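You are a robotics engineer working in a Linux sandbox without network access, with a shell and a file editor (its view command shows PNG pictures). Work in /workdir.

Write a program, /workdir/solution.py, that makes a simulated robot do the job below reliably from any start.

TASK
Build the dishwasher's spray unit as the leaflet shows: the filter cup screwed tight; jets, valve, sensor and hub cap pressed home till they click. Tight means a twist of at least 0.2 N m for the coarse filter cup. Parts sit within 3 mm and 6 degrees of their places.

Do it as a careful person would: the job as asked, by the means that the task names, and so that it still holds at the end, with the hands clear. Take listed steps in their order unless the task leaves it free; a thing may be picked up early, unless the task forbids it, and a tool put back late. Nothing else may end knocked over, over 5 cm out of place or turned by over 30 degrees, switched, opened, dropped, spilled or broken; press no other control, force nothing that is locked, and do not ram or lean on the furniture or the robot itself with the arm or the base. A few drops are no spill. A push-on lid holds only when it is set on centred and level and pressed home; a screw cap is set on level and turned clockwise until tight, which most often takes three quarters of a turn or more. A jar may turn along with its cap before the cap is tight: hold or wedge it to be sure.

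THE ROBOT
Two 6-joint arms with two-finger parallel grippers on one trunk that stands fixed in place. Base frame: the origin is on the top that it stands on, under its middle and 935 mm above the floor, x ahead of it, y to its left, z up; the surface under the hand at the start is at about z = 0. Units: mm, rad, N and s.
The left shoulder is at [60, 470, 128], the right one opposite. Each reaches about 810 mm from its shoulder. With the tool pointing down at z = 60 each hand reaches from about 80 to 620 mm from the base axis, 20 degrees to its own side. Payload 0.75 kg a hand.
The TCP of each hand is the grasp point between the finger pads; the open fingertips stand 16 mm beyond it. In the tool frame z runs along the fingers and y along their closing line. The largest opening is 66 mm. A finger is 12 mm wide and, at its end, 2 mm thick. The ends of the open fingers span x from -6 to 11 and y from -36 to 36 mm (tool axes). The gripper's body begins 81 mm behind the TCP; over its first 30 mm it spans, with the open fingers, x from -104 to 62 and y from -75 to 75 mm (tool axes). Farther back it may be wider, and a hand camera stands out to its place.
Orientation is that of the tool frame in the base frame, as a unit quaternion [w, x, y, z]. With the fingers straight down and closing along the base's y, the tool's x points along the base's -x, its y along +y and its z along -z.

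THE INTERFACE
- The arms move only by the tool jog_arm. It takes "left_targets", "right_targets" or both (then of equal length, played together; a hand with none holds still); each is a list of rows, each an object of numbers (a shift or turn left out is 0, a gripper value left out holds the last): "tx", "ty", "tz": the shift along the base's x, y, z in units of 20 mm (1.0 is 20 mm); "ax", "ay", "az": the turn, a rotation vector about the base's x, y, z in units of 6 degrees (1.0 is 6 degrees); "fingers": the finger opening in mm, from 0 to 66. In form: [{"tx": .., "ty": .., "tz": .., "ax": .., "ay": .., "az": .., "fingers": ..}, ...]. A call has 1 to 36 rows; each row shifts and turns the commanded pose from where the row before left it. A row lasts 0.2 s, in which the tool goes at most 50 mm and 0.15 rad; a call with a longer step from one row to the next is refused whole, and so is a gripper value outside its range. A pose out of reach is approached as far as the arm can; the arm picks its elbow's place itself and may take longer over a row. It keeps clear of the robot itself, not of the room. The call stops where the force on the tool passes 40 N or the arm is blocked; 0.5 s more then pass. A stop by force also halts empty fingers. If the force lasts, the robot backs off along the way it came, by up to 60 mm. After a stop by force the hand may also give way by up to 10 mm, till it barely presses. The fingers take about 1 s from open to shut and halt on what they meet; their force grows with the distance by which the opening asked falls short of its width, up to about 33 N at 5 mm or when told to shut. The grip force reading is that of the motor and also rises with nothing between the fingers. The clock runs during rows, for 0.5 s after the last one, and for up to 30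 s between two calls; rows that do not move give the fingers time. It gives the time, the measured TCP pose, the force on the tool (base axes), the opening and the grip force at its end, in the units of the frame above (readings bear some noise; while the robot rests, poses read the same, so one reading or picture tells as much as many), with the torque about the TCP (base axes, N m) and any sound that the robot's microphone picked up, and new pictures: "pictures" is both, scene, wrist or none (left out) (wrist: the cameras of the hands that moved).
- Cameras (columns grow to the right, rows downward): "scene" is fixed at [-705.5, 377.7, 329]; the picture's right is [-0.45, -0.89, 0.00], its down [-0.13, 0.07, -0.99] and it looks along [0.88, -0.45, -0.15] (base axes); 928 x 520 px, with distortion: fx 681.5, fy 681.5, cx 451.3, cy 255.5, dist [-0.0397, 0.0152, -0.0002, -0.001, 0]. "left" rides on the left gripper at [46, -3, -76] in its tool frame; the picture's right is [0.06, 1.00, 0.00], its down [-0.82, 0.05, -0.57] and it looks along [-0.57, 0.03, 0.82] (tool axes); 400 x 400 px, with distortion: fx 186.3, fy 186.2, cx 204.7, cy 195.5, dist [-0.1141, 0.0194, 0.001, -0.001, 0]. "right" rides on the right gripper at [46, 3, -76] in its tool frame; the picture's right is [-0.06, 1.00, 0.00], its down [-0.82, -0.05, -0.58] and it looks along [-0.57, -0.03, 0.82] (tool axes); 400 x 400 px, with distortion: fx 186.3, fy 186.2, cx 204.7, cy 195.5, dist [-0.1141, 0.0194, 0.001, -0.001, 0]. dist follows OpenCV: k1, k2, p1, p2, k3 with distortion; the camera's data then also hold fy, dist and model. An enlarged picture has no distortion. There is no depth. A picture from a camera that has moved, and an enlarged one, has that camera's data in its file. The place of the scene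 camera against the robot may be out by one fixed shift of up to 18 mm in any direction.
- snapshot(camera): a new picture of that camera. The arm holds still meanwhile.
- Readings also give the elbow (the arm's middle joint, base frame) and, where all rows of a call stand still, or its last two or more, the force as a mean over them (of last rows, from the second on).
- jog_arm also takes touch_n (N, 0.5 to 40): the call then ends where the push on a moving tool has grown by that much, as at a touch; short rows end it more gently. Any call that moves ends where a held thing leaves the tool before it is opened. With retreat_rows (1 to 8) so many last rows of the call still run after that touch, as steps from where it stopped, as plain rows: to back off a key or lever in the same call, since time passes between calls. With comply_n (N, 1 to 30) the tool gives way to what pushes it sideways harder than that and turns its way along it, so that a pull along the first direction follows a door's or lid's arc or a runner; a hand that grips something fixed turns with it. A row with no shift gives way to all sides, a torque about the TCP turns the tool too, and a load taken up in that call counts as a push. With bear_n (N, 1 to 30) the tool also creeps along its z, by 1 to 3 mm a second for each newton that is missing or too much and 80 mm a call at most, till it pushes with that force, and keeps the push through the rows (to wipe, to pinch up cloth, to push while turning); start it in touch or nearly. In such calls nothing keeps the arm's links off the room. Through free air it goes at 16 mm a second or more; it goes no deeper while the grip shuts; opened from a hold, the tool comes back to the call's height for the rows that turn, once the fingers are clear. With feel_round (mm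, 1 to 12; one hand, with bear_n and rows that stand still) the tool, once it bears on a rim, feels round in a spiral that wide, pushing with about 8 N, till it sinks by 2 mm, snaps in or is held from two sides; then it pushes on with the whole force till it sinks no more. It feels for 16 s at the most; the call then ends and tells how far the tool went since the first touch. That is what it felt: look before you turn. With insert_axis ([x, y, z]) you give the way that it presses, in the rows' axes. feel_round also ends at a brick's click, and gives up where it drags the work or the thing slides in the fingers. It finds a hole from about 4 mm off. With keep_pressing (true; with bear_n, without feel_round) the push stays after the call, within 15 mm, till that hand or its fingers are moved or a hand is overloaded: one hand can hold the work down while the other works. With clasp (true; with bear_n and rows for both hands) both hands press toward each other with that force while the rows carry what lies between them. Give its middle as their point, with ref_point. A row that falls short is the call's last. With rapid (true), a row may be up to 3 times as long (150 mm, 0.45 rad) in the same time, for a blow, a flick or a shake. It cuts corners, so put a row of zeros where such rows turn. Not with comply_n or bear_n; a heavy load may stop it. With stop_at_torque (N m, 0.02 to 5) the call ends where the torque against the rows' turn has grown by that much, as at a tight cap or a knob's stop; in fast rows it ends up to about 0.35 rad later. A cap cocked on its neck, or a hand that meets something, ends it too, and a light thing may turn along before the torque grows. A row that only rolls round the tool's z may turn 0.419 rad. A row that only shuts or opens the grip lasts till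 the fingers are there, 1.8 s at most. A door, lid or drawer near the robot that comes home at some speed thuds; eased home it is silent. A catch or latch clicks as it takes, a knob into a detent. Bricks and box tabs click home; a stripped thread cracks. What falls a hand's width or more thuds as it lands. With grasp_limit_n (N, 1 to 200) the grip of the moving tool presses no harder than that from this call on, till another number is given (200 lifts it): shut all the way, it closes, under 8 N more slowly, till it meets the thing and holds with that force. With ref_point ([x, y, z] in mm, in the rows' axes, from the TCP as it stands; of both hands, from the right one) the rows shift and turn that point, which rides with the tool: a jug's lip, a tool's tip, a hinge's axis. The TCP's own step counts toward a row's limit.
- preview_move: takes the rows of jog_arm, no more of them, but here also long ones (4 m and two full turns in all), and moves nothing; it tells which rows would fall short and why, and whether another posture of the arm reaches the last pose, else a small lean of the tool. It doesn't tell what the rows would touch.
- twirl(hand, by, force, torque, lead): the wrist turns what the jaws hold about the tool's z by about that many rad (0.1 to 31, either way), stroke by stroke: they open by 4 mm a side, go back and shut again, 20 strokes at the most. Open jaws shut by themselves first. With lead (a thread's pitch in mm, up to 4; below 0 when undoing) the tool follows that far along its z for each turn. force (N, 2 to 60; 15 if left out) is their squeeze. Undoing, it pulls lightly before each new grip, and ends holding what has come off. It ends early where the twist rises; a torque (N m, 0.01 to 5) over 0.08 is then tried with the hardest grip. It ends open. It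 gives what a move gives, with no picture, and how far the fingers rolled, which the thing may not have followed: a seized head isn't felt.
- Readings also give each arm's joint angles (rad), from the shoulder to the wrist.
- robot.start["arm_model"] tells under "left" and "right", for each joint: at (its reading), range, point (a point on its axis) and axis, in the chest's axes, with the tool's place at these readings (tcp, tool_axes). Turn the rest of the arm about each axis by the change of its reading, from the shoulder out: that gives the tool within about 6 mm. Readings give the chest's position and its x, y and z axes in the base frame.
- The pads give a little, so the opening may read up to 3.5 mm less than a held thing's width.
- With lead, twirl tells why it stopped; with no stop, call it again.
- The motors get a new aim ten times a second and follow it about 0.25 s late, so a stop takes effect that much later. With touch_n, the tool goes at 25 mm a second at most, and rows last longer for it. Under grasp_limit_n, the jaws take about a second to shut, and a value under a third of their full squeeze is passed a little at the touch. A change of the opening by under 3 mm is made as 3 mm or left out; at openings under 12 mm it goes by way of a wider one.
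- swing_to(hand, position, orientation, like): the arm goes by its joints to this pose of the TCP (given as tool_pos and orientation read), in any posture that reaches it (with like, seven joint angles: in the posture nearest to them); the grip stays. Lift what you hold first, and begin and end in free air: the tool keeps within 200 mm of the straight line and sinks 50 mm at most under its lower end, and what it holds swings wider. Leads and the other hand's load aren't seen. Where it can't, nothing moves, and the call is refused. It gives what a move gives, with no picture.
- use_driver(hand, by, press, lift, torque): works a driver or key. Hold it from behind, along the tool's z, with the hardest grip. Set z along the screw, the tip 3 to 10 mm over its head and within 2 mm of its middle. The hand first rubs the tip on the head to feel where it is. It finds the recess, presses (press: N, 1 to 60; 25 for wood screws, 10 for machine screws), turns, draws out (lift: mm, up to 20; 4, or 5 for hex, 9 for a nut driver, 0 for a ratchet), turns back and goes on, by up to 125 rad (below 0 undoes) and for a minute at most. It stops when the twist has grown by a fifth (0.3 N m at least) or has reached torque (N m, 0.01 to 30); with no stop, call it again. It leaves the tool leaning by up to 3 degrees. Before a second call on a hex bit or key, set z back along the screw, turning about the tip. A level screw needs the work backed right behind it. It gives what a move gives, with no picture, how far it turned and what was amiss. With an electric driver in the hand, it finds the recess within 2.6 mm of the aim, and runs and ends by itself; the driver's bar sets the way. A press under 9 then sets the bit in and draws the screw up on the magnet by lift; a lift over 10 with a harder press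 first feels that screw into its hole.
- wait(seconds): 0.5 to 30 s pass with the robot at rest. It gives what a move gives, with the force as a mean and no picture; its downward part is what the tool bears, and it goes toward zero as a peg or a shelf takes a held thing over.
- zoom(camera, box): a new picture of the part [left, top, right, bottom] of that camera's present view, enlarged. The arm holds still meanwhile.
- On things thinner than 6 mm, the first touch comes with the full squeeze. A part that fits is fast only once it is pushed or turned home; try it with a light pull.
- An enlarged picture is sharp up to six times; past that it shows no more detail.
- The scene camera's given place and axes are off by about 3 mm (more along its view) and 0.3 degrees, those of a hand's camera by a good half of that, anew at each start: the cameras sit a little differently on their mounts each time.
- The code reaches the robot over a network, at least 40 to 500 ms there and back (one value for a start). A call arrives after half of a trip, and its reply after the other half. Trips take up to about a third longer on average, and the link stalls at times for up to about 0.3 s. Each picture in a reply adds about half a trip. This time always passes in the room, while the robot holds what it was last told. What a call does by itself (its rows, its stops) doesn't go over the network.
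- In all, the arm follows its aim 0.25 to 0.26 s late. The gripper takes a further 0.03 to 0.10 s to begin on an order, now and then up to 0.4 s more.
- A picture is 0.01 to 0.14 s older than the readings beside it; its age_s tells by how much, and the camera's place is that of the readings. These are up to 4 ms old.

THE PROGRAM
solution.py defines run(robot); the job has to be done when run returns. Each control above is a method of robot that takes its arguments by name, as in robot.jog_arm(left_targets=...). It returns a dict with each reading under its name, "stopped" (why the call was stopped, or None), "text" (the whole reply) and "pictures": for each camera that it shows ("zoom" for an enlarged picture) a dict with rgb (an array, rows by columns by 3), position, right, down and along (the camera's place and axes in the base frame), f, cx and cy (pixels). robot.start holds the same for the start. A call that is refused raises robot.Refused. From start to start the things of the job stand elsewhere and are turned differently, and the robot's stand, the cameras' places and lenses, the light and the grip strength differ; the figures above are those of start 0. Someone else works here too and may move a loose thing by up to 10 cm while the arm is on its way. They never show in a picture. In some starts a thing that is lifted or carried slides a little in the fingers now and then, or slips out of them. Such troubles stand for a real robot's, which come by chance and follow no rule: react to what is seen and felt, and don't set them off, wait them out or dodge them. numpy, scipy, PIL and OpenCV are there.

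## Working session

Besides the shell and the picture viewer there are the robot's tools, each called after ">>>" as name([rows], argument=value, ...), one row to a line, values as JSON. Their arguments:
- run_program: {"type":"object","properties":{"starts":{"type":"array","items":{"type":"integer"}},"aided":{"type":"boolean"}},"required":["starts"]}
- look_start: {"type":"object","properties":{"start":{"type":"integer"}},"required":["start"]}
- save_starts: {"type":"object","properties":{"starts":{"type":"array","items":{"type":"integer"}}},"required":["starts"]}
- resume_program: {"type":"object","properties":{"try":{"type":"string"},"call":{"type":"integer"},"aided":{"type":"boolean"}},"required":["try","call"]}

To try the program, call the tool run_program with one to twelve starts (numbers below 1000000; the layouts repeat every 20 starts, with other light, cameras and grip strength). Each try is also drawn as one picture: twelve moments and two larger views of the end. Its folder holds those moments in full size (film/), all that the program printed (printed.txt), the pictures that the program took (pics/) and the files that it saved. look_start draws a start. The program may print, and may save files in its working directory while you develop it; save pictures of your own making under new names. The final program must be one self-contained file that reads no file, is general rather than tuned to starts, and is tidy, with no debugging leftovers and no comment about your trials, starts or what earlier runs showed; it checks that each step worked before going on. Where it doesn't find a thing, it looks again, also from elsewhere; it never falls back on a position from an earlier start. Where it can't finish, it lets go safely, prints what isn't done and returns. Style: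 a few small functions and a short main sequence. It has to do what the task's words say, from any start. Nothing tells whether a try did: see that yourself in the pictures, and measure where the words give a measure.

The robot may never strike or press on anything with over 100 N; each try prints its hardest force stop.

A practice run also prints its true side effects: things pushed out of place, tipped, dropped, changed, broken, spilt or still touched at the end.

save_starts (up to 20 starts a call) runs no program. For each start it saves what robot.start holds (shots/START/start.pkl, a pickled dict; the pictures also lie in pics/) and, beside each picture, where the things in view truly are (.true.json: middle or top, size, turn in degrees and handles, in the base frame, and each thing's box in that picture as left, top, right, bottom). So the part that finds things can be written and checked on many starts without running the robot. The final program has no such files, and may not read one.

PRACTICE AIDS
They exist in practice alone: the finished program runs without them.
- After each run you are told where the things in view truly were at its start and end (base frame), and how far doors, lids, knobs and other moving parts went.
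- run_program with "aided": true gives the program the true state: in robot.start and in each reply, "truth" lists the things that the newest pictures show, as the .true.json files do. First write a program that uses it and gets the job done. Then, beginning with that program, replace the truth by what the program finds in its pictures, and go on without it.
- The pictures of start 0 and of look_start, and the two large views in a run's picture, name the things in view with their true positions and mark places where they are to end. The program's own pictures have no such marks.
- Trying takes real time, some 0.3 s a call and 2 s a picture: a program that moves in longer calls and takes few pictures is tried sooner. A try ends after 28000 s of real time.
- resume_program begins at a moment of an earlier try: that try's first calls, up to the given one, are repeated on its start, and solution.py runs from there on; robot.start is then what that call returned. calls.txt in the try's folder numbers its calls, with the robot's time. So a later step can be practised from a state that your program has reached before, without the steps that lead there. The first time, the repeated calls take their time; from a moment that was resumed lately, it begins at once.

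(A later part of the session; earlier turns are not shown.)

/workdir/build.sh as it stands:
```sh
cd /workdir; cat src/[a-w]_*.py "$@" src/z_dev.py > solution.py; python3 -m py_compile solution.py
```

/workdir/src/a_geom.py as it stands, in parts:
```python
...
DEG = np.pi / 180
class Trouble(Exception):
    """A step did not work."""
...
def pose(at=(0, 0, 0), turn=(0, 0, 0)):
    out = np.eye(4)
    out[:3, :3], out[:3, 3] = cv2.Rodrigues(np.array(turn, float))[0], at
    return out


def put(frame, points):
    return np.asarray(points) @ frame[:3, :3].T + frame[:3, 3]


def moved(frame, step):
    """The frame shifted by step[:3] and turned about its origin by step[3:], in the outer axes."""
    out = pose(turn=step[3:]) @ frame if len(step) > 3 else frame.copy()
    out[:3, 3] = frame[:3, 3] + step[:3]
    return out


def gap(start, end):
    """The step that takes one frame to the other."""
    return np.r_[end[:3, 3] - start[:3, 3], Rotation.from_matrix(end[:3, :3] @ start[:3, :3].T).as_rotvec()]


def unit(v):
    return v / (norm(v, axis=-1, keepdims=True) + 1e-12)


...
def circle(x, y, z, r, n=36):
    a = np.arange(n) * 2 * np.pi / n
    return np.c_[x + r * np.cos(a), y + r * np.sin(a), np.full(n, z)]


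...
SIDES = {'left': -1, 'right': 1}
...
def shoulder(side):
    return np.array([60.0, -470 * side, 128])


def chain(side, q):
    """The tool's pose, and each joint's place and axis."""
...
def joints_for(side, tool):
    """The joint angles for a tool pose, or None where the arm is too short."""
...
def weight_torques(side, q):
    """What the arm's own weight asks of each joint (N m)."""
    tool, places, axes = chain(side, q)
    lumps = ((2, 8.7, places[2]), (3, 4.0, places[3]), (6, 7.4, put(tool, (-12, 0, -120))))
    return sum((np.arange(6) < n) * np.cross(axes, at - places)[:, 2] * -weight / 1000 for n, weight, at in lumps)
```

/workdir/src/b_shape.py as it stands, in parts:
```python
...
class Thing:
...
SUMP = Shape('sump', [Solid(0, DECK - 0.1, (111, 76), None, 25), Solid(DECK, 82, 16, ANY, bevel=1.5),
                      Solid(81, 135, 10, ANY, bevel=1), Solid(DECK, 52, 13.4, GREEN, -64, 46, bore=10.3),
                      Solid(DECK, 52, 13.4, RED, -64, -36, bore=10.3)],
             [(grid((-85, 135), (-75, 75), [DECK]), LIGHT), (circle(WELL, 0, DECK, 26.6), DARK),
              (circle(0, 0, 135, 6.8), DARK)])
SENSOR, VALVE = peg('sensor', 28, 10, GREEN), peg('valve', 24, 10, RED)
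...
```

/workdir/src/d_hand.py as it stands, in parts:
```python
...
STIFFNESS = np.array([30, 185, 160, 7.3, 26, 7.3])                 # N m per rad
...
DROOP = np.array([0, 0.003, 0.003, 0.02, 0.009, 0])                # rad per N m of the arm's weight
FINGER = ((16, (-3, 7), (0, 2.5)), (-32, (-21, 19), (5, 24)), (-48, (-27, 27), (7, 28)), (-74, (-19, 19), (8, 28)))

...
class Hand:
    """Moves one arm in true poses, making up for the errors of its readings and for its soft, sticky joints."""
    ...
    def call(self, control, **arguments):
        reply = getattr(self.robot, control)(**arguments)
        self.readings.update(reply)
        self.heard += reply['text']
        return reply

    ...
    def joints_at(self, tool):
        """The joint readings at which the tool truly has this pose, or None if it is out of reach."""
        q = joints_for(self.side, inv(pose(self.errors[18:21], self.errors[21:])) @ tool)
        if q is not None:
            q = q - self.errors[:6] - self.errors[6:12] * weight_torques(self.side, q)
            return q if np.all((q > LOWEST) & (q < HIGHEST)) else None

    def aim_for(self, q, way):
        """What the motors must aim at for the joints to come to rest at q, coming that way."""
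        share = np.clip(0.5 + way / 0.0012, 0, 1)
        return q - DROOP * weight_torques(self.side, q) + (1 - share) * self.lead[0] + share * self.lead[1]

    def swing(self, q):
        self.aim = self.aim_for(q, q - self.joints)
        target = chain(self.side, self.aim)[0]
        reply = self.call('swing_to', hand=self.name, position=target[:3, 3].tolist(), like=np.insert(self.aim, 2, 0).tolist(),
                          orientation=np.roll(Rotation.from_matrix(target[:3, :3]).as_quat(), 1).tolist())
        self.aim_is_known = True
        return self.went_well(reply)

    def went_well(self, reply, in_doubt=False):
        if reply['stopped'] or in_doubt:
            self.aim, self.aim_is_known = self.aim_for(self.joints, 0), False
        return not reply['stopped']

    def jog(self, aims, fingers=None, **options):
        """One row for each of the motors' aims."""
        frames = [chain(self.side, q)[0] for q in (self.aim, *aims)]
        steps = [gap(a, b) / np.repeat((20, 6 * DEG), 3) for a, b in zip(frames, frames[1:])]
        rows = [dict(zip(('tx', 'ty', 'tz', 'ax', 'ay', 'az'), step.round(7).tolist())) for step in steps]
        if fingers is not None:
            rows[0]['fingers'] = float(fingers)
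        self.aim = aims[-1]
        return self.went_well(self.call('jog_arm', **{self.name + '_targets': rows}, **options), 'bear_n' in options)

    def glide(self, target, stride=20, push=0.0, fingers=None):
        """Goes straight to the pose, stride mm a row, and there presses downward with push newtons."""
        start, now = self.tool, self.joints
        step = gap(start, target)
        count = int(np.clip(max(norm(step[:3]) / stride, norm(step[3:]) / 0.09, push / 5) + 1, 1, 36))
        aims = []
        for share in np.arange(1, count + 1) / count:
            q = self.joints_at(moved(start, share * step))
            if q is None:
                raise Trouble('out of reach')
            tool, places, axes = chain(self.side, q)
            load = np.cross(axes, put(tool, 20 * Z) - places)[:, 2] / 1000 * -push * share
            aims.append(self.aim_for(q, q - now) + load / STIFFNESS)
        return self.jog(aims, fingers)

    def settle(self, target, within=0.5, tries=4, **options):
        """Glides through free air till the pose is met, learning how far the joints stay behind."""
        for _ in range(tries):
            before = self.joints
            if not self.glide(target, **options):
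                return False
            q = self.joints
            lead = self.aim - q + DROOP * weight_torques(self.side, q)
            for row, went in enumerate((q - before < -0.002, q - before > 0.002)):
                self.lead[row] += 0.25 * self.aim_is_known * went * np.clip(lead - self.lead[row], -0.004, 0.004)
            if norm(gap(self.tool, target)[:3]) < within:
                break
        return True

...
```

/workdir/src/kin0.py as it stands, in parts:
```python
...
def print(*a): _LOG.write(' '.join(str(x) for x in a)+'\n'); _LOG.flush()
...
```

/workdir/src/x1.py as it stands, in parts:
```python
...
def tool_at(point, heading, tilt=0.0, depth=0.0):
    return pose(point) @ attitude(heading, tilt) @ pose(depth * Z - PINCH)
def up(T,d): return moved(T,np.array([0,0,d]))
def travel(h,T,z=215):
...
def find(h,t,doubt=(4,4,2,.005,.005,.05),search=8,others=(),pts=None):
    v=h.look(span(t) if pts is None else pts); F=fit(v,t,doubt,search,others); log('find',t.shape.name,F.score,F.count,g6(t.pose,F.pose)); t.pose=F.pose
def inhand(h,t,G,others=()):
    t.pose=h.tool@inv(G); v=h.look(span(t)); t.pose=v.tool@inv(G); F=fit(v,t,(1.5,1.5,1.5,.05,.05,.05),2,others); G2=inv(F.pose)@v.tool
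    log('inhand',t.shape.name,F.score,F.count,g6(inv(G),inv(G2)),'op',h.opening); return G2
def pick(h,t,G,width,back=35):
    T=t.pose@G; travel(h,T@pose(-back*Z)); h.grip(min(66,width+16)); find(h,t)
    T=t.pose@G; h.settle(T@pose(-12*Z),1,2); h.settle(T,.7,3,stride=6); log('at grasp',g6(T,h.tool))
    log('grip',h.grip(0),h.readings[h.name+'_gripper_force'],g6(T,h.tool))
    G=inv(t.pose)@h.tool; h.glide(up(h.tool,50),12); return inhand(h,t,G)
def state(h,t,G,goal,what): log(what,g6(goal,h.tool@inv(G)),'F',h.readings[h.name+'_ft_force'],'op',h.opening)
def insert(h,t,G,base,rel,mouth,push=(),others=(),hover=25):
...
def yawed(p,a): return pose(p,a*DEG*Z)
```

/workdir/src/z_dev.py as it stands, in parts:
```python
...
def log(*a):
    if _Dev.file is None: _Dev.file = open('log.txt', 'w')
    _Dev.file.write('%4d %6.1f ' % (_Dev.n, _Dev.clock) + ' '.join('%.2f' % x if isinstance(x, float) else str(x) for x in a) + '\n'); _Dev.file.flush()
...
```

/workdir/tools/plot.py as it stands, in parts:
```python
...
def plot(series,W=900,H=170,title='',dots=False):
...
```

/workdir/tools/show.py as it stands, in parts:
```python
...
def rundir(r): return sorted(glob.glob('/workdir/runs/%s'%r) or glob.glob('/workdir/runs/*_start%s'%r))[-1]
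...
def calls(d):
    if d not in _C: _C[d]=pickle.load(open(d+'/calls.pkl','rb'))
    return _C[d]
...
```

```bash
cd /workdir && cat src/x1.py src/x2.py tools/show.py tools/mont.py
```

```text
PINCH=np.array([2.,0,16])
def attitude(heading, tilt=0.0):
    return pose(turn=heading * Z) @ pose(turn=(np.pi - tilt) * Y)
def tool_at(point, heading, tilt=0.0, depth=0.0):
    return pose(point) @ attitude(heading, tilt) @ pose(depth * Z - PINCH)
def up(T,d): return moved(T,np.array([0,0,d]))
def travel(h,T,z=215):
    if h.tool[2,3]<z-15:
        for zz in (z,z-30,z-60):
            U=up(h.tool,zz-h.tool[2,3])
            if h.joints_at(U) is not None: h.glide(U,35); break
    for zz in (z,z-30,z-60,z-90,z-120):
        q=h.joints_at(up(T,max(0,zz-T[2,3])))
        if q is not None: break
    h.swing(q)
    if T[2,3]<zz: h.settle(T,3,1,stride=35)
def park(h): travel(h,tool_at((290,-400*h.side,230),0))
def survey(hands,S):
    sight=[]
    for h,o in (hands,hands[::-1]):
        park(o); C=put(S,(25,0,60)); az=bearing(C-shoulder(h.side))
        for dy,tilt in ((0,0),(60,-25),(120,-45),(150,-25),(10,-25),(-60,-5),(-100,-30),(-150,-45)):
            for back in range(0,260,20):
                T=attitude(az+dy*DEG,tilt*DEG); T=pose(C-back*unit((C-shoulder(h.side))*(1,1,0)))@T@pose(-np.array([46,0,-76])-245*unit(np.array([-.3,0,.95])))
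                q=h.joints_at(T)
                if q is not None and q[2]>.6: break
            else: continue
            h.swing(q); v=h.look(); F=fit(v,Thing(SUMP,S),(10,10,10,.05,.05,.05),25); F=fit(v,Thing(SUMP,F.pose),(20,20,20,.1,.1,.1))
            log(h.name,dy,tilt,back,T[:3,3],F.score,F.count,g6(S,F.pose))
            if F.score>.7: sight.append((v,F))
    S=calibrate(hands,sight,S)
    for h in hands: log(h.errors[:6]/DEG,h.errors[12:15])
    return S
def span(t): return put(t.pose,np.vstack([s.corners() for s in t.shape.solids]))
def find(h,t,doubt=(4,4,2,.005,.005,.05),search=8,others=(),pts=None):
    v=h.look(span(t) if pts is None else pts); F=fit(v,t,doubt,search,others); log('find',t.shape.name,F.score,F.count,g6(t.pose,F.pose)); t.pose=F.pose
def inhand(h,t,G,others=()):
    t.pose=h.tool@inv(G); v=h.look(span(t)); t.pose=v.tool@inv(G); F=fit(v,t,(1.5,1.5,1.5,.05,.05,.05),2,others); G2=inv(F.pose)@v.tool
    log('inhand',t.shape.name,F.score,F.count,g6(inv(G),inv(G2)),'op',h.opening); return G2
def pick(h,t,G,width,back=35):
    T=t.pose@G; travel(h,T@pose(-back*Z)); h.grip(min(66,width+16)); find(h,t)
    T=t.pose@G; h.settle(T@pose(-12*Z),1,2); h.settle(T,.7,3,stride=6); log('at grasp',g6(T,h.tool))
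    log('grip',h.grip(0),h.readings[h.name+'_gripper_force'],g6(T,h.tool))
    G=inv(t.pose)@h.tool; h.glide(up(h.tool,50),12); return inhand(h,t,G)
def state(h,t,G,goal,what): log(what,g6(goal,h.tool@inv(G)),'F',h.readings[h.name+'_ft_force'],'op',h.opening)
def insert(h,t,G,base,rel,mouth,push=(),others=(),hover=25):
    travel(h,up(base.pose@rel@G,mouth+hover),max(215,(base.pose@rel@G)[2,3]+mouth+hover)); G=inhand(h,t,G); t.pose=h.tool@inv(G); b=Thing(base.shape,base.pose)
    v=h.look(); F=fit(v,b,(3,3,3,.005,.005,.05),4,[t,*others]); log('base',F.score,F.count,g6(b.pose,F.pose)); b.pose=F.pose
    goal=b.pose@rel; find(h,b,(1,1,1,.002,.002,.002),0,[t,*others],put(goal,circle(0,0,mouth,30)))
    goal=b.pose@rel; h.settle(up(goal@G,mouth+3),.4,5); state(h,t,G,goal,'above')
    h.glide(up(goal@G,max(-1,mouth-8)),3); state(h,t,G,goal,'in')
    if g6(goal,h.tool@inv(G))[2]>mouth-2:
        h.jog([h.aim]*3,bear_n=8,feel_round=3,insert_axis=[0,0,-1]); state(h,t,G,goal,'felt')
    if mouth>8:
        h.glide(up(goal@G,-1),6); state(h,t,G,goal,'down')
    for p in push:
        h.glide(goal@G,6,p); state(h,t,G,goal,'push %d'%p)
    if push: h.glide(goal@G)
    h.look(); state(h,t,G,goal,'end'); t.pose=goal; return G
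def leave(h,t,by=10):
    h.grip(min(66,h.opening+by)); h.glide(h.tool@pose(-40*Z)); find(h,Thing(t.shape,t.pose),(2,2,3,.05,.05,.05),3)
def lying(c,yaw,tilt,hh): return pose(c,yaw*DEG*Z)@pose(turn=tilt*DEG*Y)@pose((0,0,-hh/2))
def yawed(p,a): return pose(p,a*DEG*Z)
def run(robot):
    rd=dict(robot.start); L,R=hands=[Hand(robot,rd,n) for n in SIDES]
    S=Thing(SUMP,survey(hands,yawed((299,-115,0),-90)@pose((-25,3.5,0))))
    _pickle.dump((S.pose,[(h.errors,h.mount) for h in hands],robot.start),open('state.pkl','wb'))
    park(R)
    t=Thing(VALVE,yawed((221,86,0),-60)); G=pick(L,t,tool_at((0,0,11),0),20)
    G=insert(L,t,G,S,yawed((-64,-36,44),110),8,(5,10,15,20,25)); leave(L,t)
    t=Thing(SENSOR,lying((265,218,10),278,90,28)); G=pick(L,t,inv(t.pose)@tool_at(put(t.pose,17*Z),98*DEG,45*DEG,6),20)
    a=bearing(-G[:,0])/DEG; G=insert(L,t,G,S,yawed((-64,46,44),90+75-a),8); leave(L,t)
    park(L)
    tube=t=Thing(TUBE,yawed((248,-315,0),90)); G=pick(R,t,tool_at((0,0,30),0),52)
    G=insert(R,t,G,S,yawed((82,0,6),180),38,(5,)); leave(R,t)
    t=Thing(STRAINER,yawed((395,-461,0),-94)@pose((-42,0,0))); G=pick(R,t,tool_at((35,0,8),np.pi),40,60)
    G=insert(R,t,G,S,pose((0,0,44)),38,(5,),[tube],hover=65); leave(R,t)
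"""show.py RUN n n ... : montage of logged views with their fits -> tmp/a.png"""
import sys,glob,pickle
sys.path.insert(0,'/workdir/tools'); from mont import mont
for f in sorted(glob.glob('/workdir/src/[a-w]_*.py')): exec(compile(open(f).read(),f,'exec'))
np.set_printoptions(precision=2,suppress=True,linewidth=200)
SH={s.name:s for s in list(globals().values()) if isinstance(s,Shape)}
def rundir(r): return sorted(glob.glob('/workdir/runs/%s'%r) or glob.glob('/workdir/runs/*_start%s'%r))[-1]
_C={}
def calls(d):
    if d not in _C: _C[d]=pickle.load(open(d+'/calls.pkl','rb'))
    return _C[d]
def getview(d,n):
    w=calls(d)[n-1][2]['view']; p=dict(w['pic']); p['rgb']=cv2.imread(d+'/v%04d.png'%n)[...,::-1]
    v=View(p,w['camera'],[put(w['tool'],b) for b in finger_blinds(w['op'])]); v.tool=w['tool']; v.w=w; v.raw=p['rgb']; v.source=(p,w['q'],w['op']); return v
def draw(view,things,k=1,others=()):
    im=cv2.resize(np.ascontiguousarray(view.raw[...,::-1]),None,fx=k,fy=k,interpolation=cv2.INTER_CUBIC)
    for t in things:
        P,N,_=edges(view,t,others)
        for u in (view.pixels(put(t.pose,P))+.5)*k-.5: cv2.circle(im,tuple((u*16).round().astype(int).tolist()),8,(255,0,255),-1,cv2.LINE_AA,4)
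    return im
if __name__=='__main__':
    ims=[];lab=[];k=1
    for a in sys.argv[1:]:
        if a.startswith('k='): k=float(a[2:]); continue
        if a.endswith(':'): d=rundir(a[:-1]); continue
        lo,hi=(a.split('-')*2)[:2]
        for n in range(int(lo),min(int(hi),len(calls(d)))+1):
            if 'view' not in calls(d)[n-1][2]: continue
            v=getview(d,n); best={}
            for f in v.w['fits']:
                key=(f[0],tuple((f[4][:3,3]/40).round()))
                if key not in best or f[5]>=best[key][5]-.02: best[key]=f
            ims.append(draw(v,[Thing(SH[f[0]],f[4]) for f in best.values() if f[5]>.3 or len(best)<4],k)); lab.append('%s:%d '%(d.split('start')[-1],n)+' '.join('%.2f'%f[5] for f in list(best.values())[:5]))
    cv2.imwrite('/workdir/tmp/a.png',mont(ims,min(len(ims),int(4.2/k)),labels=lab))
import sys, cv2, numpy as np
def mont(ims, cols, scale=1.0, rot=False, labels=None):
    out=[]
    for i,im in enumerate(ims):
        name=None
        if isinstance(im,str):
            name=im.split('/')[-1][:-4]; im=cv2.imread(im)
        if rot: im=cv2.rotate(im,cv2.ROTATE_180)
        if scale!=1: im=cv2.resize(im,None,fx=scale,fy=scale,interpolation=cv2.INTER_CUBIC if scale>1 else cv2.INTER_AREA)
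        im=im.copy()
        if labels: name=labels[i]
        if name:
            cv2.putText(im,name,(3,12),0,0.4,(0,0,0),3); cv2.putText(im,name,(3,12),0,0.4,(0,255,255),1)
        out.append(im)
    h=max(i.shape[0] for i in out); w=max(i.shape[1] for i in out)
    rows=(len(out)+cols-1)//cols
    M=np.zeros((rows*h,cols*w,3),np.uint8)
    for k,im in enumerate(out):
        r,c=divmod(k,cols); M[r*h:r*h+im.shape[0],c*w:c*w+im.shape[1]]=im
    return M
if __name__=='__main__':
    o,cols,scale,rot=sys.argv[1:5]
    cv2.imwrite(o,mont(sys.argv[5:],int(cols),float(scale),rot=='1'))
```

```bash
cd /workdir && python3 tools/show.py 007_start0: 34-62 && cat runs/007_start0/log.txt | cut -c1-220 | tail -45; ls runs/007_start0 | head -30; ls runs/007_start0/film
```

```text
  41   47.2 at grasp [ 0.2 -0.1 -0.5  0.1 -0.   0. ]
  42   48.5 grip 18.60 33.10 [ 0.4 -0.4 -1.8 -0.1 -0.2 -0. ]
  44   50.1 inhand valve 0.98 42 [-0.7  0.8  0.   0.1 -0.2  0.4] op 18.60
  48   55.0 inhand valve 0.86 44 [ 0.7 -0.   1.3 -0.2 -2.1  0.1] op 18.30
  49   55.0 base 0.88 107 [-0.1  0.   0.5 -0.2 -0.  -0. ]
  50   55.0 find sump 0.94 59 [0.1 0.3 0.3 0.  0.  0. ]
  55   60.3 above [ 0.1 -0.7 12.7 -0.3  0.  -0.1] F [-2.6, 7.8, -1.7] op 18.30
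  56   62.0 in [-0.3 -0.4  6.9 -0.3 -0.1  0. ] F [1.1, -1.5, 11.2] op 18.30
  57   79.1    * jog_arm  the left tool went since the first touch: [2.3, 1.0, -3.4]
  57   79.1 felt [ 1.4  0.6  3.3 -1.6  1.3 -2.7] F [-7.9, -3.8, 12.2] op 18.30
  58   80.1    * jog_arm  heard: snap
  58   80.1 push 5 [ 2.2  0.6  2.9 -0.4 -0.3 -0.6] F [-12.8, 7.0, 20.8] op 18.60
  59   81.3 push 10 [ 3.   1.   1.3  0.  -0.7 -0.7] F [-12.9, 3.9, 24.8] op 18.60
  60   82.8 push 15 [ 4.7  1.8 -3.9  0.8 -1.3 -0.8] F [-9.3, -2.5, 32.3] op 18.60
  61   84.5 push 20 [ 4.7  1.9 -3.9  0.6 -1.6 -0.7] F [-9.9, -7.4, 31.1] op 18.30
  62   86.3 push 25 [ 4.8  2.  -4.   1.1 -2.2 -0.8] F [-14.0, -0.6, 32.2] op 18.30
  62   86.3 REFUSED jog_arm row 1 steps farther than a row can; nothing moved
  62   86.3 Traceback (most recent call last):
  File "solution.py", line 639, in run
    try: _run(_Spy(robot))
         ~~~~^^^^^^^^^^^^^
  File "solution.py", line 593, in run
    G=insert(L,t,G,S,yawed((-64,-36,44),110),8,(5,10,15,20,25)); leave(L,t)
  File "solution.py", line 581, in insert
    if push: h.glide(goal@G)
             ~~~~~~~^^^^^^^^
  File "solution.py", line 460, in glide
    return self.jog(aims, fingers)
           ~~~~~~~~^^^^^^^^^^^^^^^
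  File "solution.py", line 445, in jog
    return self.went_well(self.call('jog_arm', **{self.name + '_targets': rows}, **options), 'bear_n' in options)
                          ~~~~~~~~~^^^^^^^^^^^^^^^^^^^^^^^^^^^^^^^^^^^^^^^^^^^^^^^^^^^^^^^^
  File "solution.py", line 384, in call
    reply = getattr(self.robot, control)(**arguments)
  File "solution.py", line 616, in f
    try: r = getattr(s.robot, name)(**kw)
             ~~~~~~~~~~~~~~~~~~~~~~^^^^^^
           ~~~~~~~~~~~~^^
Refused: row 1 steps farther than a row can; nothing moved

  62   86.3 END real 69 cpu 3
calls.pkl
calls.txt
film
film.png
log.txt
pics
printed.txt
solution.py
state.pkl
v0003.png
v0005.png
v0007.png
v0009.png
v0011.png
v0013.png
v0015.png
v0019.png
v0021.png
v0023.png
v0025.png
v0027.png
v0029.png
v0031.png
v0033.png
v0039.png
v0044.png
v0048.png
v0049.png
v0050.png
00_0s.png
01_6s.png
02_12s.png
03_25s.png
04_32s.png
05_38s.png
06_43s.png
07_48s.png
08_54s.png
09_79s.png
10_85s.png
11_87s.png
```

View /workdir/tmp/a.png

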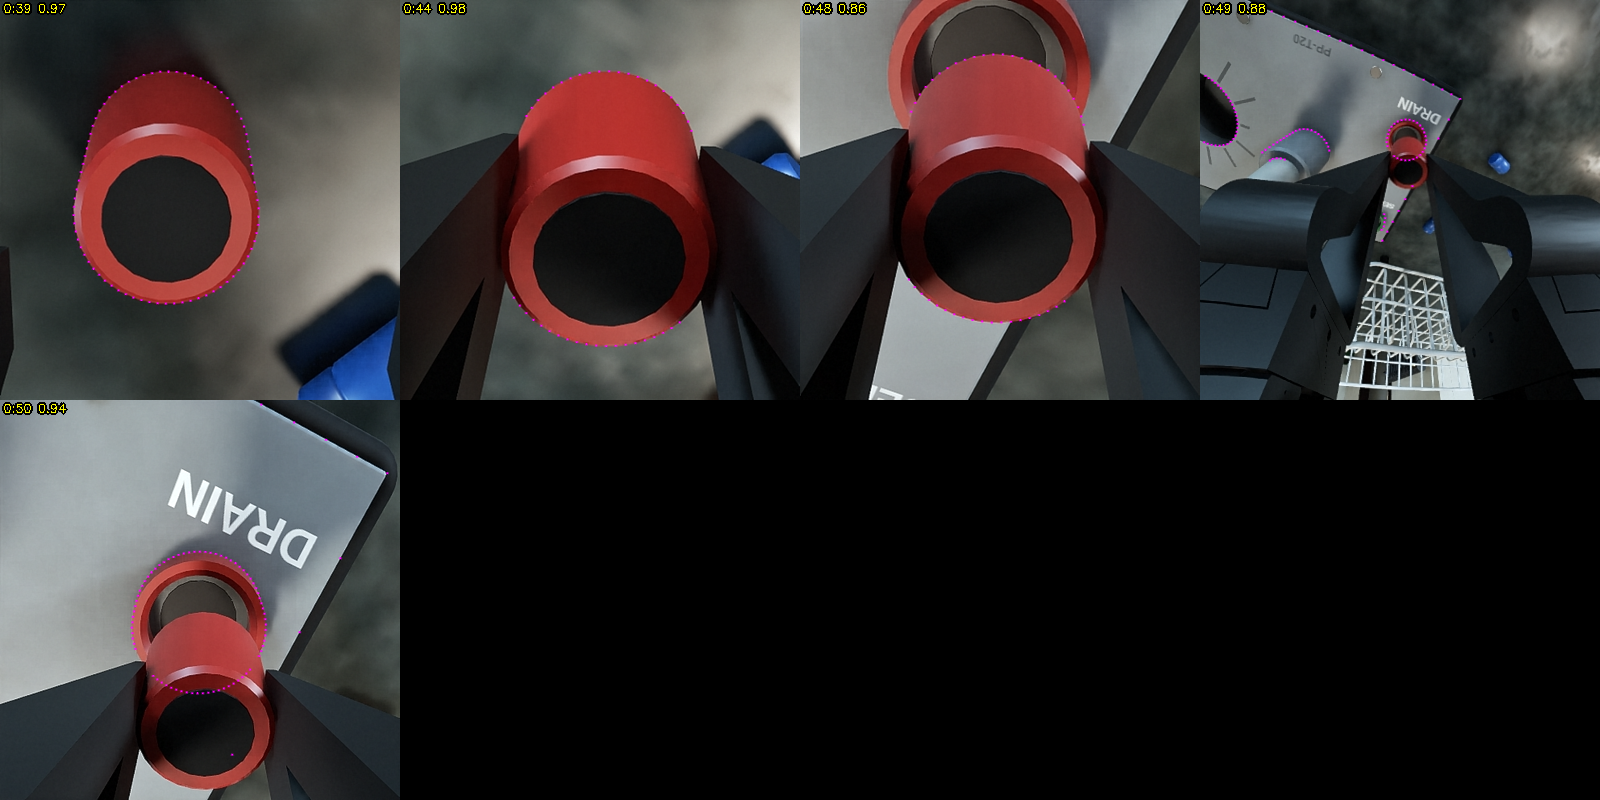

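View /workdir/start0/pics/000_scene.png

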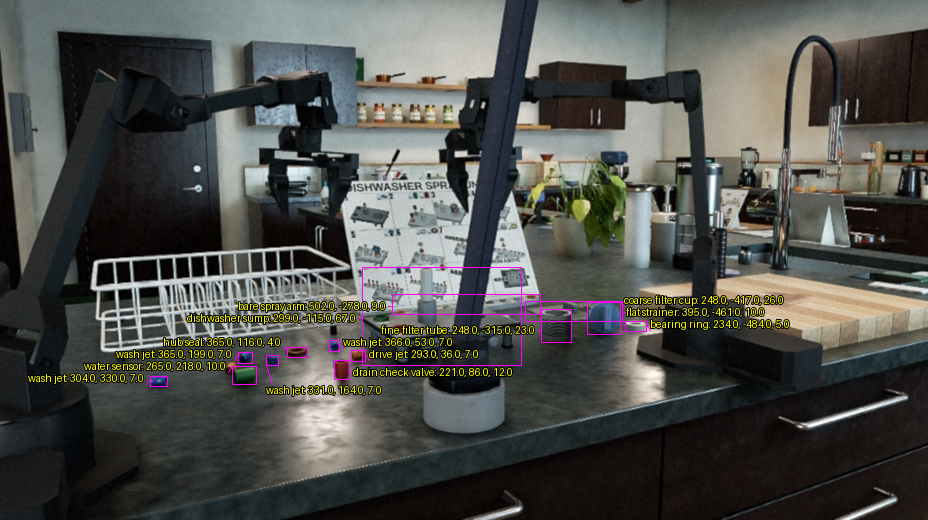

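```bash
cd /workdir && python3 - <<'EOF'
s=open('src/d_hand.py').read()
a=s.index("    def jog(self"); b=s.index("    def settle(self")
s=s[:a]+'''    def jog(self, aims, fingers=None, **options):
        """Takes the motors through these aims, a row for each, or more where they lie far apart."""
        rows = []
        for aim in aims:
            step = gap(chain(self.side, self.aim)[0], chain(self.side, aim)[0])
            count = int(max(norm(step[:3]) / 42, norm(step[3:]) / 0.13)) + 1
            frames = [chain(self.side, q)[0] for q in np.linspace(self.aim, aim, count + 1)]
            rows += [dict(zip(ROW_KEYS, (gap(a, b) / ROW_UNITS).round(7).tolist())) for a, b in zip(frames, frames[1:])]
            self.aim = aim
        if fingers is not None:
            rows[0]['fingers'] = float(fingers)
        return all(self.went_well(self.call('jog_arm', **{self.name + '_targets': rows[i:i + 36]}, **options),
                                  'bear_n' in options) for i in range(0, len(rows), 36))

    def follow(self, path, fingers=None):
        """Goes through (pose, force) pairs: the poses of the tool, and what its tip is to push with there."""
        aims, rest = [], self.joints
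        for tool, force in path:
            q = self.joints_at(tool)
            if q is None:
                raise Trouble('out of reach')
            tool, places, axes = chain(self.side, q)
            load = np.cross(axes, put(tool, 20 * Z) - places) @ force / 1000
            aims.append(self.aim_for(q, q - rest) + load / STIFFNESS)
            rest = np.clip(rest, q - 0.0006, q + 0.0006)
        return self.jog(aims, fingers)

    def glide(self, target, stride=20, push=0.0, fingers=None):
        """Goes straight to the pose, stride mm a row, and there presses downward with push newtons."""
        start = self.tool
        step = gap(start, target)
        count = int(max(norm(step[:3]) / stride, norm(step[3:]) / 0.11, push / 5)) + 1
        return self.follow([(moved(start, share * step), -share * push * Z) for share in np.arange(1, count + 1) / count], fingers)

'''+s[b:]
s=s.replace("FINGER = (","ROW_KEYS, ROW_UNITS = ('tx', 'ty', 'tz', 'ax', 'ay', 'az'), np.repeat((20, 6 * DEG), 3)\nFINGER = (")
open('src/d_hand.py','w').write(s)
EOF
cat >> src/x1.py <<'EOF'
def restore(robot,path):
    d=_pickle.load(open(path,'rb')); rd=dict(d[2]); rd.update(robot.start); robot.start=d[2]; robot.last.update(rd); rd.update(robot.wait(seconds=.5))
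    hands=[Hand(robot,dict(d[2]),n) for n in SIDES]
    for h,(e,m) in zip(hands,d[1]): h.errors,h.mount,h.readings=e,m,rd; h.aim=h.aim_for(h.joints,0)
    return hands,Thing(SUMP,d[0])
def about(T,p,w): return pose(p,w)@pose(-np.asarray(p))@T
def tilt_in(h,G,M,r,u,tilt=12,back=3,down=2,side=2,off=np.zeros(3),rep=None):
    # M: part pose with its foot at the mouth
    M=moved(M,off); w=np.cross(Z,u)*tilt*DEG*np.sign(r); P=M[:3,3]+u*r
    def at(s,du,dz): return moved(about(M,M[:3,3],w*s),u*du+dz*Z)@G
    rise=abs(r)*np.sin(tilt*DEG)
    h.settle(at(1,-back,rise+2),1,2)
    a=[(at(1,-back,z),0*Z) for z in np.linspace(rise+1,0,3)]+[(at(1,-back,-.3),-down*Z)]*2
    b=[(at(1,-back*(1-s),-.3-s),-down*Z+side*u*s) for s in np.linspace(.2,1,5)]
    c=[(at(1-s,0,-1.3-s),-down*Z+side*u) for s in np.linspace(0,1,6)]+[(at(0,0,-3),-down*Z)]*2
    if rep:
        h.follow(a); rep(' touch'); h.follow(b); rep(' slid'); h.follow(c)
    else: h.follow(a+b+c)
EOF
cat > src/x2.py <<'EOF'
def run(robot):
    (L,R),S=restore(robot,'/workdir/runs/007_start0/state.pkl'); h=L
    R.swing(R.joints_at(tool_at((290,-400,230),0)))
    t=Thing(VALVE,yawed((221,86,0),-60)); G=pick(L,t,tool_at((0,0,11),0),20)
    rel=yawed((-64,-36,44),110); mouth=8
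    travel(h,up(S.pose@rel@G,mouth+40)); G=inhand(h,t,G); t.pose=h.tool@inv(G)
    b=Thing(SUMP,S.pose); find(h,b,(2,2,1,.002,.002,.002),0,[t],put(b.pose@rel,circle(0,0,mouth,30))); goal=b.pose@rel
    for d in ((0,0),(0,0),(.7,0),(1.4,0),(2.1,0),(-.7,0),(-1.4,0),(0,.7),(0,1.4),(0,-.7),(0,-1.4),(.7,.7),(.7,-.7),(-.7,.7),(-.7,-.7)):
        T=moved(goal@G,np.r_[d,0]); h.settle(up(T,mouth+3),.6,2); h.glide(up(T,mouth-4),2); state(h,t,G,goal,'plain %s'%(d,)); h.glide(up(h.tool,8))
    u=unit((goal[:3,3]-shoulder(h.side))*(1,1,0)); v=np.cross(Z,u); log(u,v)
    for uu,dv in ((-u,0),(-u,1.5),(-u,-1.5),(-u,3),(v,0),(v,1.5),(v,-1.5)):
        tilt_in(h,G,up(goal,mouth),10,uu,off=np.cross(Z,uu)*dv,rep=lambda w:state(h,t,G,goal,w)); state(h,t,G,goal,'tilt %s %s'%(uu,dv)); h.glide(up(h.tool,10))
    h.glide(up(h.tool,40)); inhand(h,t,G)
EOF
bash build.sh src/x1.py src/x2.py
```

```text
(no output)
```

>>> resume_program(try="007_start0", call=33, aided=true)

```text
start 0: the program ran to its end; ended at 181 s after 122 calls; force stops 0; side effects: sp valve is still touched; picture: runs/008_start0/film.png
truly, at the start (base frame, mm): dishwasher sump middle [299.0, -115.0, 67.0], turned -90.0 degrees; fine filter tube middle [248.0, -315.0, 23.0], turned -54.0 degrees; flat strainer middle [395.0, -461.0, 10.0], turned -94.0 degrees; hub seal middle [365.0, 116.0, 4.0], turned 113.0 degrees; bearing ring middle [234.0, -484.0, 5.0], turned -91.0 degrees; bare spray arm middle [502.0, -278.0, 9.0], turned -89.0 degrees; thrust ring middle [425.0, -157.0, 4.0], turned -156.0 degrees; drain check valve middle [221.0, 86.0, 12.0], turned -88.0 degrees; water sensor middle [265.0, 218.0, 10.0], turned 98.0 degrees; coarse filter cup middle [248.0, -417.0, 26.0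], turned -49.0 degrees; wash jet middle [304.0, 330.0, 7.0], turned 71.0 degrees; wash jet middle [366.0, 53.0, 7.0], turned -7.0 degrees; drive jet middle [293.0, 36.0, 7.0], turned -87.0 degrees; wash jet middle [365.0, 199.0, 7.0], turned -37.0 degrees; wash jet middle [262.0, 76.0, 7.0], turned -105.0 degrees; wash jet middle [331.0, 164.0, 7.0], turned 7.0 degrees
truly, at the end (base frame, mm): dishwasher sump middle [302.0, -113.0, 67.0], turned -92.0 degrees; fine filter tube middle [248.0, -315.0, 23.0], turned -54.0 degrees; flat strainer middle [395.0, -461.0, 10.0], turned -94.0 degrees; hub seal middle [365.0, 116.0, 4.0], turned 113.0 degrees; bearing ring middle [234.0, -484.0, 5.0], turned -91.0 degrees; bare spray arm middle [502.0, -278.0, 9.0], turned -89.0 degrees; thrust ring middle [425.0, -157.0, 4.0], turned -156.0 degrees; drain check valve middle [275.0, -22.0, 120.0], turned -15.0 degrees; water sensor middle [265.0, 218.0, 10.0], turned 98.0 degrees; coarse filter cup middle [248.0, -417.0, 26.0], turned -49.0 degrees; wash jet middle [304.0, 330.0, 7.0], turned 71.0 degrees; wash jet middle [366.0, 53.0, 7.0], turned -7.0 degrees; drive jet middle [293.0, 36.0, 7.0], turned -87.0 degrees; wash jet middle [365.0, 199.0, 7.0], turned -37.0 degrees; wash jet middle [262.0, 76.0, 7.0], turned -105.0 degrees; wash jet middle [331.0, 164.0, 7.0], turned 7.0 degrees
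```

```bash
cd /workdir && d=$(ls -d runs/* | tail -1); echo $d; cut -c1-200 $d/log.txt
```

```text
runs/008_start0
   6   43.4 find valve 0.97 80 [-4.4  0.8  0.9  0.   0.1 -0.5]
  10   47.5 at grasp [ 0.3 -0.5  0.2 -0.2 -0.  -0. ]
  11   48.6 grip 18.30 32.70 [ 0.7  1.1 -1.1  0.3 -0.1  0. ]
  13   50.2 inhand valve 0.98 42 [-0.5  1.8 -0.   0.4  0.   0.2] op 18.60
  17   54.9 inhand valve 0.88 44 [ 0.9  0.1  1.5 -0.5 -2.   0.3] op 18.30
  18   54.9 find sump 0.92 65 [0.1 0.6 0.4 0.  0.  0. ]
  21   58.8 plain (0, 0) [ 0.2 -0.2  8.1 -0.2 -0.1  0.1] F [1.2, -2.3, 9.1] op 18.30
  25   62.9 plain (0, 0) [ 0.3 -0.   7.7 -0.1 -0.   0. ] F [1.8, -2.0, 10.6] op 18.30
  29   67.0 plain (0.7, 0) [ 1.7  0.4  7.6 -0.  -0.1 -0.2] F [1.1, -1.4, 9.2] op 18.30
  33   71.3 plain (1.4, 0) [ 1.2  0.4  8.6 -0.2  0.  -0.1] F [0.1, -0.9, 5.2] op 18.30
  37   75.6 plain (2.1, 0) [ 1.4  0.6  8.4  0.   0.1 -0.1] F [-1.0, 2.8, 6.6] op 18.30
  41   79.8 plain (-0.7, 0) [ 0.4  0.1  8.1 -0.2 -0.2 -0. ] F [0.8, -0.3, 7.2] op 18.30
  45   84.0 plain (-1.4, 0) [-1.  -0.   7.1 -0.2 -0.2  0.2] F [-0.8, 0.3, 6.3] op 18.60
  49   88.3 plain (0, 0.7) [ 0.3  0.6  7.4 -0.2 -0.2  0.2] F [2.1, -2.9, 9.6] op 18.60
  53   92.6 plain (0, 1.4) [ 0.4  0.7  8.4 -0.3 -0.1  0.1] F [0.2, -0.5, 5.9] op 18.30
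  57   96.9 plain (0, -0.7) [ 0.   0.2  8.2  0.2  0.  -0.2] F [-0.8, 0.3, 8.5] op 18.30
  61  101.2 plain (0, -1.4) [ 0.2 -0.1  7.4  0.   0.  -0. ] F [-0.8, 4.5, 3.7] op 18.30
  65  105.5 plain (0.7, 0.7) [ 0.7  0.3  7.6 -0.2 -0.  -0.3] F [1.7, -1.9, 9.9] op 18.30
  69  109.9 plain (0.7, -0.7) [ 0.5  0.1  8.2  0.2 -0.1 -0.2] F [-1.0, 0.5, 6.0] op 18.30
  73  114.1 plain (-0.7, 0.7) [ 0.3  0.6  8.7 -0.  -0.1 -0.1] F [1.1, -0.5, 5.6] op 18.30
  77  118.4 plain (-0.7, -0.7) [ 0.1 -0.6  7.7  0.   0.   0.1] F [0.8, -0.6, 8.9] op 18.60
  78  119.3 [ 0.4 -0.9 -0. ] [ 0.9  0.4 -0. ]
  81  122.9  touch [ -0.4  -2.1   6.5 -10.8  -4.4  -0. ] F [-0.8, 0.7, 6.1] op 18.60
  82  124.5  slid [ -0.2  -0.5   5.9 -11.1  -4.7  -0.1] F [3.7, -11.8, -1.5] op 18.60
  83  126.8 tilt [-0.4  0.9  0. ] 0 [-0.9  1.8  5.2  0.3 -0.2 -0.1] F [-2.5, 5.3, 4.3] op 18.30
  87  131.5  touch [ -1.5   0.5   6.  -10.1  -4.2   0.1] F [-2.0, 5.8, 7.0] op 18.30
  88  133.2  slid [ -1.5   0.7   6.1 -10.7  -4.4  -0.1] F [5.3, -11.3, -2.0] op 18.30
  89  135.4 tilt [-0.4  0.9  0. ] 1.5 [-1.9  2.1  5.2  0.4 -0.2 -0. ] F [-2.9, 7.5, 4.2] op 18.30
  93  140.1  touch [ -0.9   1.6   5.6 -10.   -3.8  -0.3] F [-3.2, 4.0, 10.3] op 18.30
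  94  141.7  slid [ -0.9   1.7   5.7 -10.7  -4.4  -0.3] F [2.5, -9.8, -4.2] op 18.30
  95  144.1 tilt [-0.4  0.9  0. ] -1.5 [-0.6  2.2  5.2  0.4 -0.2 -0.3] F [-4.0, 6.9, 4.4] op 18.30
  99  148.7  touch [ -2.2   0.8   5.7 -10.   -4.3  -0.1] F [-2.2, 6.1, 10.3] op 18.30
 100  150.4  slid [ -2.1   0.9   5.9 -10.7  -4.7  -0.2] F [5.4, -10.3, -0.8] op 18.30
 101  152.6 tilt [-0.4  0.9  0. ] 3 [-2.1  0.8  4.9  0.2 -0.3  0. ] F [-2.6, 8.7, 3.0] op 18.30
 105  157.6  touch [-3.5  1.7  6.9 -3.9 11.3 -0.2] F [-1.7, 5.2, 7.4] op 18.30
 106  159.2  slid [-3.1  2.   6.6 -3.4 10.2 -1. ] F [-12.7, 4.2, 8.3] op 18.30
 107  161.5 tilt [ 0.9  0.4 -0. ] 0 [ 8.5  4.5  6.7  0.6 -1.1  0.1] F [3.6, -1.2, 2.8] op 18.60
 111  166.2  touch [-2.3 -1.6  9.4 -5.  10.8 -0.1] F [0.1, -0.1, 6.3] op 18.60
 112  167.8  slid [ 8.   4.9  6.1 -3.9  9.4 -0.3] F [-5.4, -3.8, 9.3] op 18.30
 113  170.1 tilt [ 0.9  0.4 -0. ] 1.5 [ 8.1  4.8  6.3  0.3 -1.   0.4] F [3.7, -2.5, 0.5] op 18.30
 117  174.8  touch [-1.6 -4.5  9.7 -5.  10.9 -0.2] F [-2.8, 0.4, 6.5] op 18.30
 118  176.5  slid [ 8.1  4.2  5.4 -3.2  9.5 -0.3] F [-10.5, 5.8, 3.5] op 18.60
 119  178.7 tilt [ 0.9  0.4 -0. ] -1.5 [ 9.3  4.5  5.5  0.7 -0.8  0.4] F [3.9, -2.4, 2.1] op 18.60
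 122  180.9 inhand valve 0.41 43 [ 0.7 -0.3 -0.5  0.4  1.  -0.2] op 18.60
 122  180.9 END real 147 cpu 2
```

```bash
cd /workdir && cat tools/plot.py && cat > tools/stiff2.py <<'EOF'
import sys; sys.path.insert(0,'/workdir/tools')
from show import *
def series(d,name):
    side=SIDES[name]; C=None; out=[]
    for i,(n,kw,r) in enumerate(calls(d)):
        if n=='swing_to' and kw['hand']==name:
            C=pose(kw['position'],Rotation.from_quat(np.roll(kw['orientation'],-1)).as_rotvec())
        elif n=='jog_arm' and name+'_targets' in kw and C is not None:
            for row in kw[name+'_targets']: C=moved(C,np.array([row[k] for k in ROW_KEYS])*ROW_UNITS)
            if 'bear_n' in kw or r['stopped']: C=None
        else: continue
        if C is None: continue
        q=np.delete(r[name+'_joint angles'],2); T,P,A=chain(side,q)
        tau=np.cross(A,T[:3,3]-P)@r[name+'_ft_force']/1000+A@r[name+'_moment']
        out.append((i+1,joints_for(side,C),q,tau,weight_torques(side,q)))
    return [np.array(x) for x in zip(*out)]
if __name__=='__main__':
    n,a,q,tau,w=series(rundir(sys.argv[1]),sys.argv[2])
    for i in range(len(n)):
        if n[i]>=int(sys.argv[3]): print(n[i],((a[i]-q[i])*1000).round(),tau[i])
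EOF
python3 tools/stiff2.py 008_start0 left 70
```

```text
import cv2,numpy as np
COL=[(200,0,0),(0,0,220),(0,150,0),(0,140,220),(180,0,180),(120,120,0)]
def plot(series,W=900,H=170,title='',dots=False):
    im=np.full((H,W,3),255,np.uint8); S=[(np.arange(len(s)),np.asarray(s,float)) if not isinstance(s,tuple) else s for s in series]
    x0,x1=min(np.min(s[0]) for s in S),max(np.max(s[0]) for s in S); y0,y1=min(np.min(s[1]) for s in S),max(np.max(s[1]) for s in S)
    f=lambda x,y:np.c_[(x-x0)/(x1-x0+1e-12)*(W-10)+5,H-5-(y-y0)/(y1-y0+1e-12)*(H-20)].astype(np.int32)
    if y0<0<y1: cv2.polylines(im,[f(np.array([x0,x1]),np.zeros(2))],False,(200,200,200))
    for s,c in zip(S,COL):
        if not dots: cv2.polylines(im,[f(*s)],False,c,1,cv2.LINE_AA)
        for p in f(*s): cv2.circle(im,tuple(map(int,p)),2,c,-1)
    cv2.putText(im,'%s x[%.4g,%.4g] y[%.4g,%.4g]'%(title,x0,x1,y0,y1),(3,11),0,.4,(0,0,0)); cv2.rectangle(im,(0,0),(W-1,H-1),(0,0,0))
    return im
70 [ -0. -36. -12.  -1.   2.   2.] [-0.15  0.36 -1.14 -0.01 -1.25  0.03]
71 [  4. -37.  -5.   4.   1.  -4.] [-0.52 -0.21 -2.34 -0.14 -2.08  0.02]
72 [  1. -35.  -7.   2.   2.  -0.] [-0.26 -1.01 -2.63  0.04 -1.92  0.07]
73 [  4.  -8.   6.   2. -11.   8.] [-0.4  -2.95 -1.81 -0.05 -0.11 -0.03]
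74 [ -1. -40. -12.  -3.  -2.   7.] [ 0.43  0.98  0.28  0.1  -0.28 -0.04]
75 [  5. -10.   3.   1.  -4.   6.] [-0.08 -1.29 -0.85 -0.04 -0.11 -0.07]
76 [  5. -10.   1.   2.  -5.   6.] [-0.11 -0.57 -0.54 -0.05 -0.17 -0.02]
77 [  5. -11.   6.   0. -13.  -1.] [-0.24 -4.7  -2.75  0.   -0.06 -0.02]
78 [ -1. -35. -25.  -1.   5.   6.] [ 0.46  0.87  0.49  0.03 -0.01 -0.07]
79 [ -2. -39.   7.   3. -14.  -6.] [ 0.08 -0.34 -2.36  0.13 -1.71  0.05]
80 [  6. -38.   2.   4. -10.  -7.] [-0.33  0.23 -1.41 -0.03 -1.16  0.04]
81 [ 2. -4. -0. -3. -1. -6.] [ 0.17 -3.24 -1.79  0.24 -0.1   0.09]
82 [ -6. -30.   5.  -4.  19.  -5.] [ 0.53 -0.1  -3.24  0.33 -2.64  0.05]
83 [  2.   1. -10.  -1.   1.   3.] [ 0.18 -2.13  0.02  0.11  1.06 -0.04]
84 [ -0. -41. -25.   0.   6.   2.] [-0.02  5.47  3.24 -0.18  0.14 -0.05]
85 [ -1. -41.  -7.   4. -30.  -2.] [-0.37  0.32  0.02 -0.13  0.15  0.07]
86 [  5. -41. -22.   4. -24.   4.] [ 0.08  5.81  4.91 -0.27  1.63 -0.05]
87 [  5.  -2.  -4.  -1. -17.  -6.] [-0.25 -3.38 -0.57  0.06  0.96  0.07]
88 [  1. -31.   5.  -6.   8.  -2.] [-0.39  0.48 -2.81  0.07 -2.36  0.11]
89 [  2.   1. -12.   0.  -4.   3.] [-0.04 -1.89  0.66 -0.15  1.58 -0.06]
90 [ -1. -44. -34.   1.  17.   3.] [ 0.14  6.72  3.63 -0.17 -0.23 -0.14]
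91 [ -8. -44.  -5.   5. -36.  -8.] [0.4  1.17 0.83 0.1  0.48 0.01]
92 [ -9. -42. -15.   4. -28.  -9.] [0.53 4.47 4.02 0.05 1.44 0.07]
93 [ -5.  -5.  -1.  -5. -23.   1.] [ 0.72 -4.87 -1.64  0.36  0.95  0.06]
94 [ -8. -31.   1.  -9.   8.   2.] [ 0.82  1.59 -1.56  0.38 -1.92 -0.03]
95 [-1. -0. -8. -1. -7.  4.] [ 0.56 -1.99  0.59  0.34  1.58  0.  ]
96 [ -1. -45. -36.   1.  15.   3.] [ 0.29  6.48  3.45 -0.17 -0.31 -0.1 ]
97 [  8. -43. -12.   5. -25.   1.] [-1.38  0.98  0.17 -0.56 -0.04  0.  ]
98 [  8. -42. -27.   3. -20.  11.] [-0.63  5.22  4.01 -0.52  1.11 -0.05]
99 [  5.  -2.  -7.  -0. -22.   2.] [-0.09 -4.8  -1.23  0.1   1.23 -0.02]
100 [  4. -31.  -4.   0.   8.   1.] [-0.62 -0.02 -2.88 -0.16 -2.15  0.04]
101 [  4.   1. -13.   0.  -5.   4.] [-0.41 -1.18  1.28 -0.18  1.8  -0.08]
102 [  0. -48. -26.   0.   5.   4.] [ 0.48  7.2   4.04 -0.14 -0.07 -0.21]
103 [ -3. -16. -25.  11.  -9.  -2.] [ 0.63  3.52  4.6  -0.58  2.5   0.04]
104 [  6. -47. -24.   9. -15.   7.] [-0.52  3.57  1.82 -0.69 -0.02 -0.01]
105 [  4.  -5.  -8.  -8. -15.   0.] [-0.26 -3.57 -0.77  0.29  1.24  0.05]
106 [-53.  -3. -15. -43. -19.  -4.] [ 5.33 -3.78  0.06  2.47  2.25  0.13]
107 [ 13. -21.  -1.  16. -14.   9.] [-1.33 -1.43 -1.27 -0.71 -0.33 -0.18]
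108 [  0. -36. -16.  -1.  -4.   6.] [-0.18  1.39  0.69 -0.1  -0.11  0.03]
109 [-5. -4. -0.  9. -1. -3.] [ 0.11 -1.08 -0.71  0.18 -0.12  0.09]
110 [-5. -7. -1.  5. -2. -4.] [ 0.22 -0.68 -0.08  0.12  0.28  0.07]
111 [ -3.  -3.   1. -12.  -4.  -2.] [-0.1  -3.46 -1.98  0.44 -0.1   0.05]
112 [-35.  -4.  -4. -36.  -4.   2.] [ 3.4  -4.93 -2.83  2.05  0.01  0.11]
113 [ 15. -22.  -1.  11.  -7.   5.] [-1.29 -0.38 -1.01 -0.63 -0.71 -0.  ]
114 [  0. -40. -12.   1.  -6.   6.] [-0.25  1.49  0.79 -0.15 -0.04 -0.  ]
115 [ -4.  -5. -19.   9.   2.  -7.] [ 0.57  0.61  1.88 -0.02  1.47  0.1 ]
116 [ -5.  -4. -20.   7.   3.  -7.] [ 0.53  0.43  1.65 -0.08  1.36  0.05]
117 [ -4.  -3.   2. -15.  -3.  -1.] [ 1.28 -3.54 -1.65  0.92  0.26  0.01]
118 [-37.  -4.  -3. -36. -14.  -3.] [ 3.73 -1.35  1.41  1.56  2.12  0.17]
119 [ 15. -20.  -7.  11. -10.   7.] [-1.29 -1.09 -1.32 -0.64 -0.55 -0.11]
120 [ -0. -36. -16.   0.  -5.   4.] [-0.63  1.39  0.73 -0.26 -0.04 -0.03]
121 [ -3. -39.  -7.   0.  -9.   7.] [ 0.21  1.43  0.89  0.01  0.06 -0.05]
```

```bash
cd /workdir && cat > tmp/s3.py <<'EOF'
import sys; sys.path.insert(0,'/workdir/tools')
from stiff2 import *
from plot import plot
n,a,q,tau,w=series(rundir('008_start0'),'left')
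m=n>=19
e=(a-q)
ims=[]
for j in range(6):
    A=np.c_[-e[m,j],np.ones(m.sum())]; c=np.linalg.lstsq(A,tau[m,j],rcond=None)[0]; print(j,c,np.std(tau[m,j]-A@c))
    A=np.c_[-e[m],np.ones(m.sum())]; c=np.linalg.lstsq(A,tau[m,j],rcond=None)[0]; print('   ',c,np.std(tau[m,j]-A@c))
    dq=np.diff(q[:,j],prepend=q[0,j])
    ims.append(np.hstack([plot([(e[m,j]*1000,tau[m,j])],500,160,'tau vs e %d'%j,True),plot([(np.clip(dq[m]*1000,-20,20),np.clip(e[m,j]*1000,-50 if j in(1,2,4) else -15,50))],700,160,'e vs dq %d'%j,True)]))
cv2.imwrite('tmp/a.png',np.vstack(ims)); print(w[m][0], q[m][0])
EOF
python3 tmp/s3.py
```

```text
0 [88.15  0.06] 0.3582924021405984
    [64.36 -6.91 10.75 31.61  1.6  -2.43  0.1 ] 0.29739952138548065
1 [118.32  -2.8 ] 1.8279193806063647
    [ 48.23  81.91 132.38 -89.56 -30.86  13.85  -3.01] 1.2181438359815173
2 [152.61  -1.57] 1.1301218308699004
    [ 31.41 -10.31 168.88 -49.47  48.08  16.75  -1.65] 0.9829797365484021
3 [47.76  0.04] 0.179800241598843
    [18.91 -3.12 -5.6  30.15 -1.04  3.6   0.15] 0.11761489613475326
4 [43.58 -0.2 ] 0.94866694318439
    [  6.35 -49.45  83.46   0.17  61.78   9.77   0.05] 0.4027217605211214
5 [8.39 0.01] 0.04636830673486049
    [ 0.91 -0.46 -0.61  1.35  0.48  7.43  0.02] 0.040676330023793304
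[0.   8.15 3.42 0.04 0.02 0.  ] [1.14 0.68 1.01 0.08 1.43 1.46]
```

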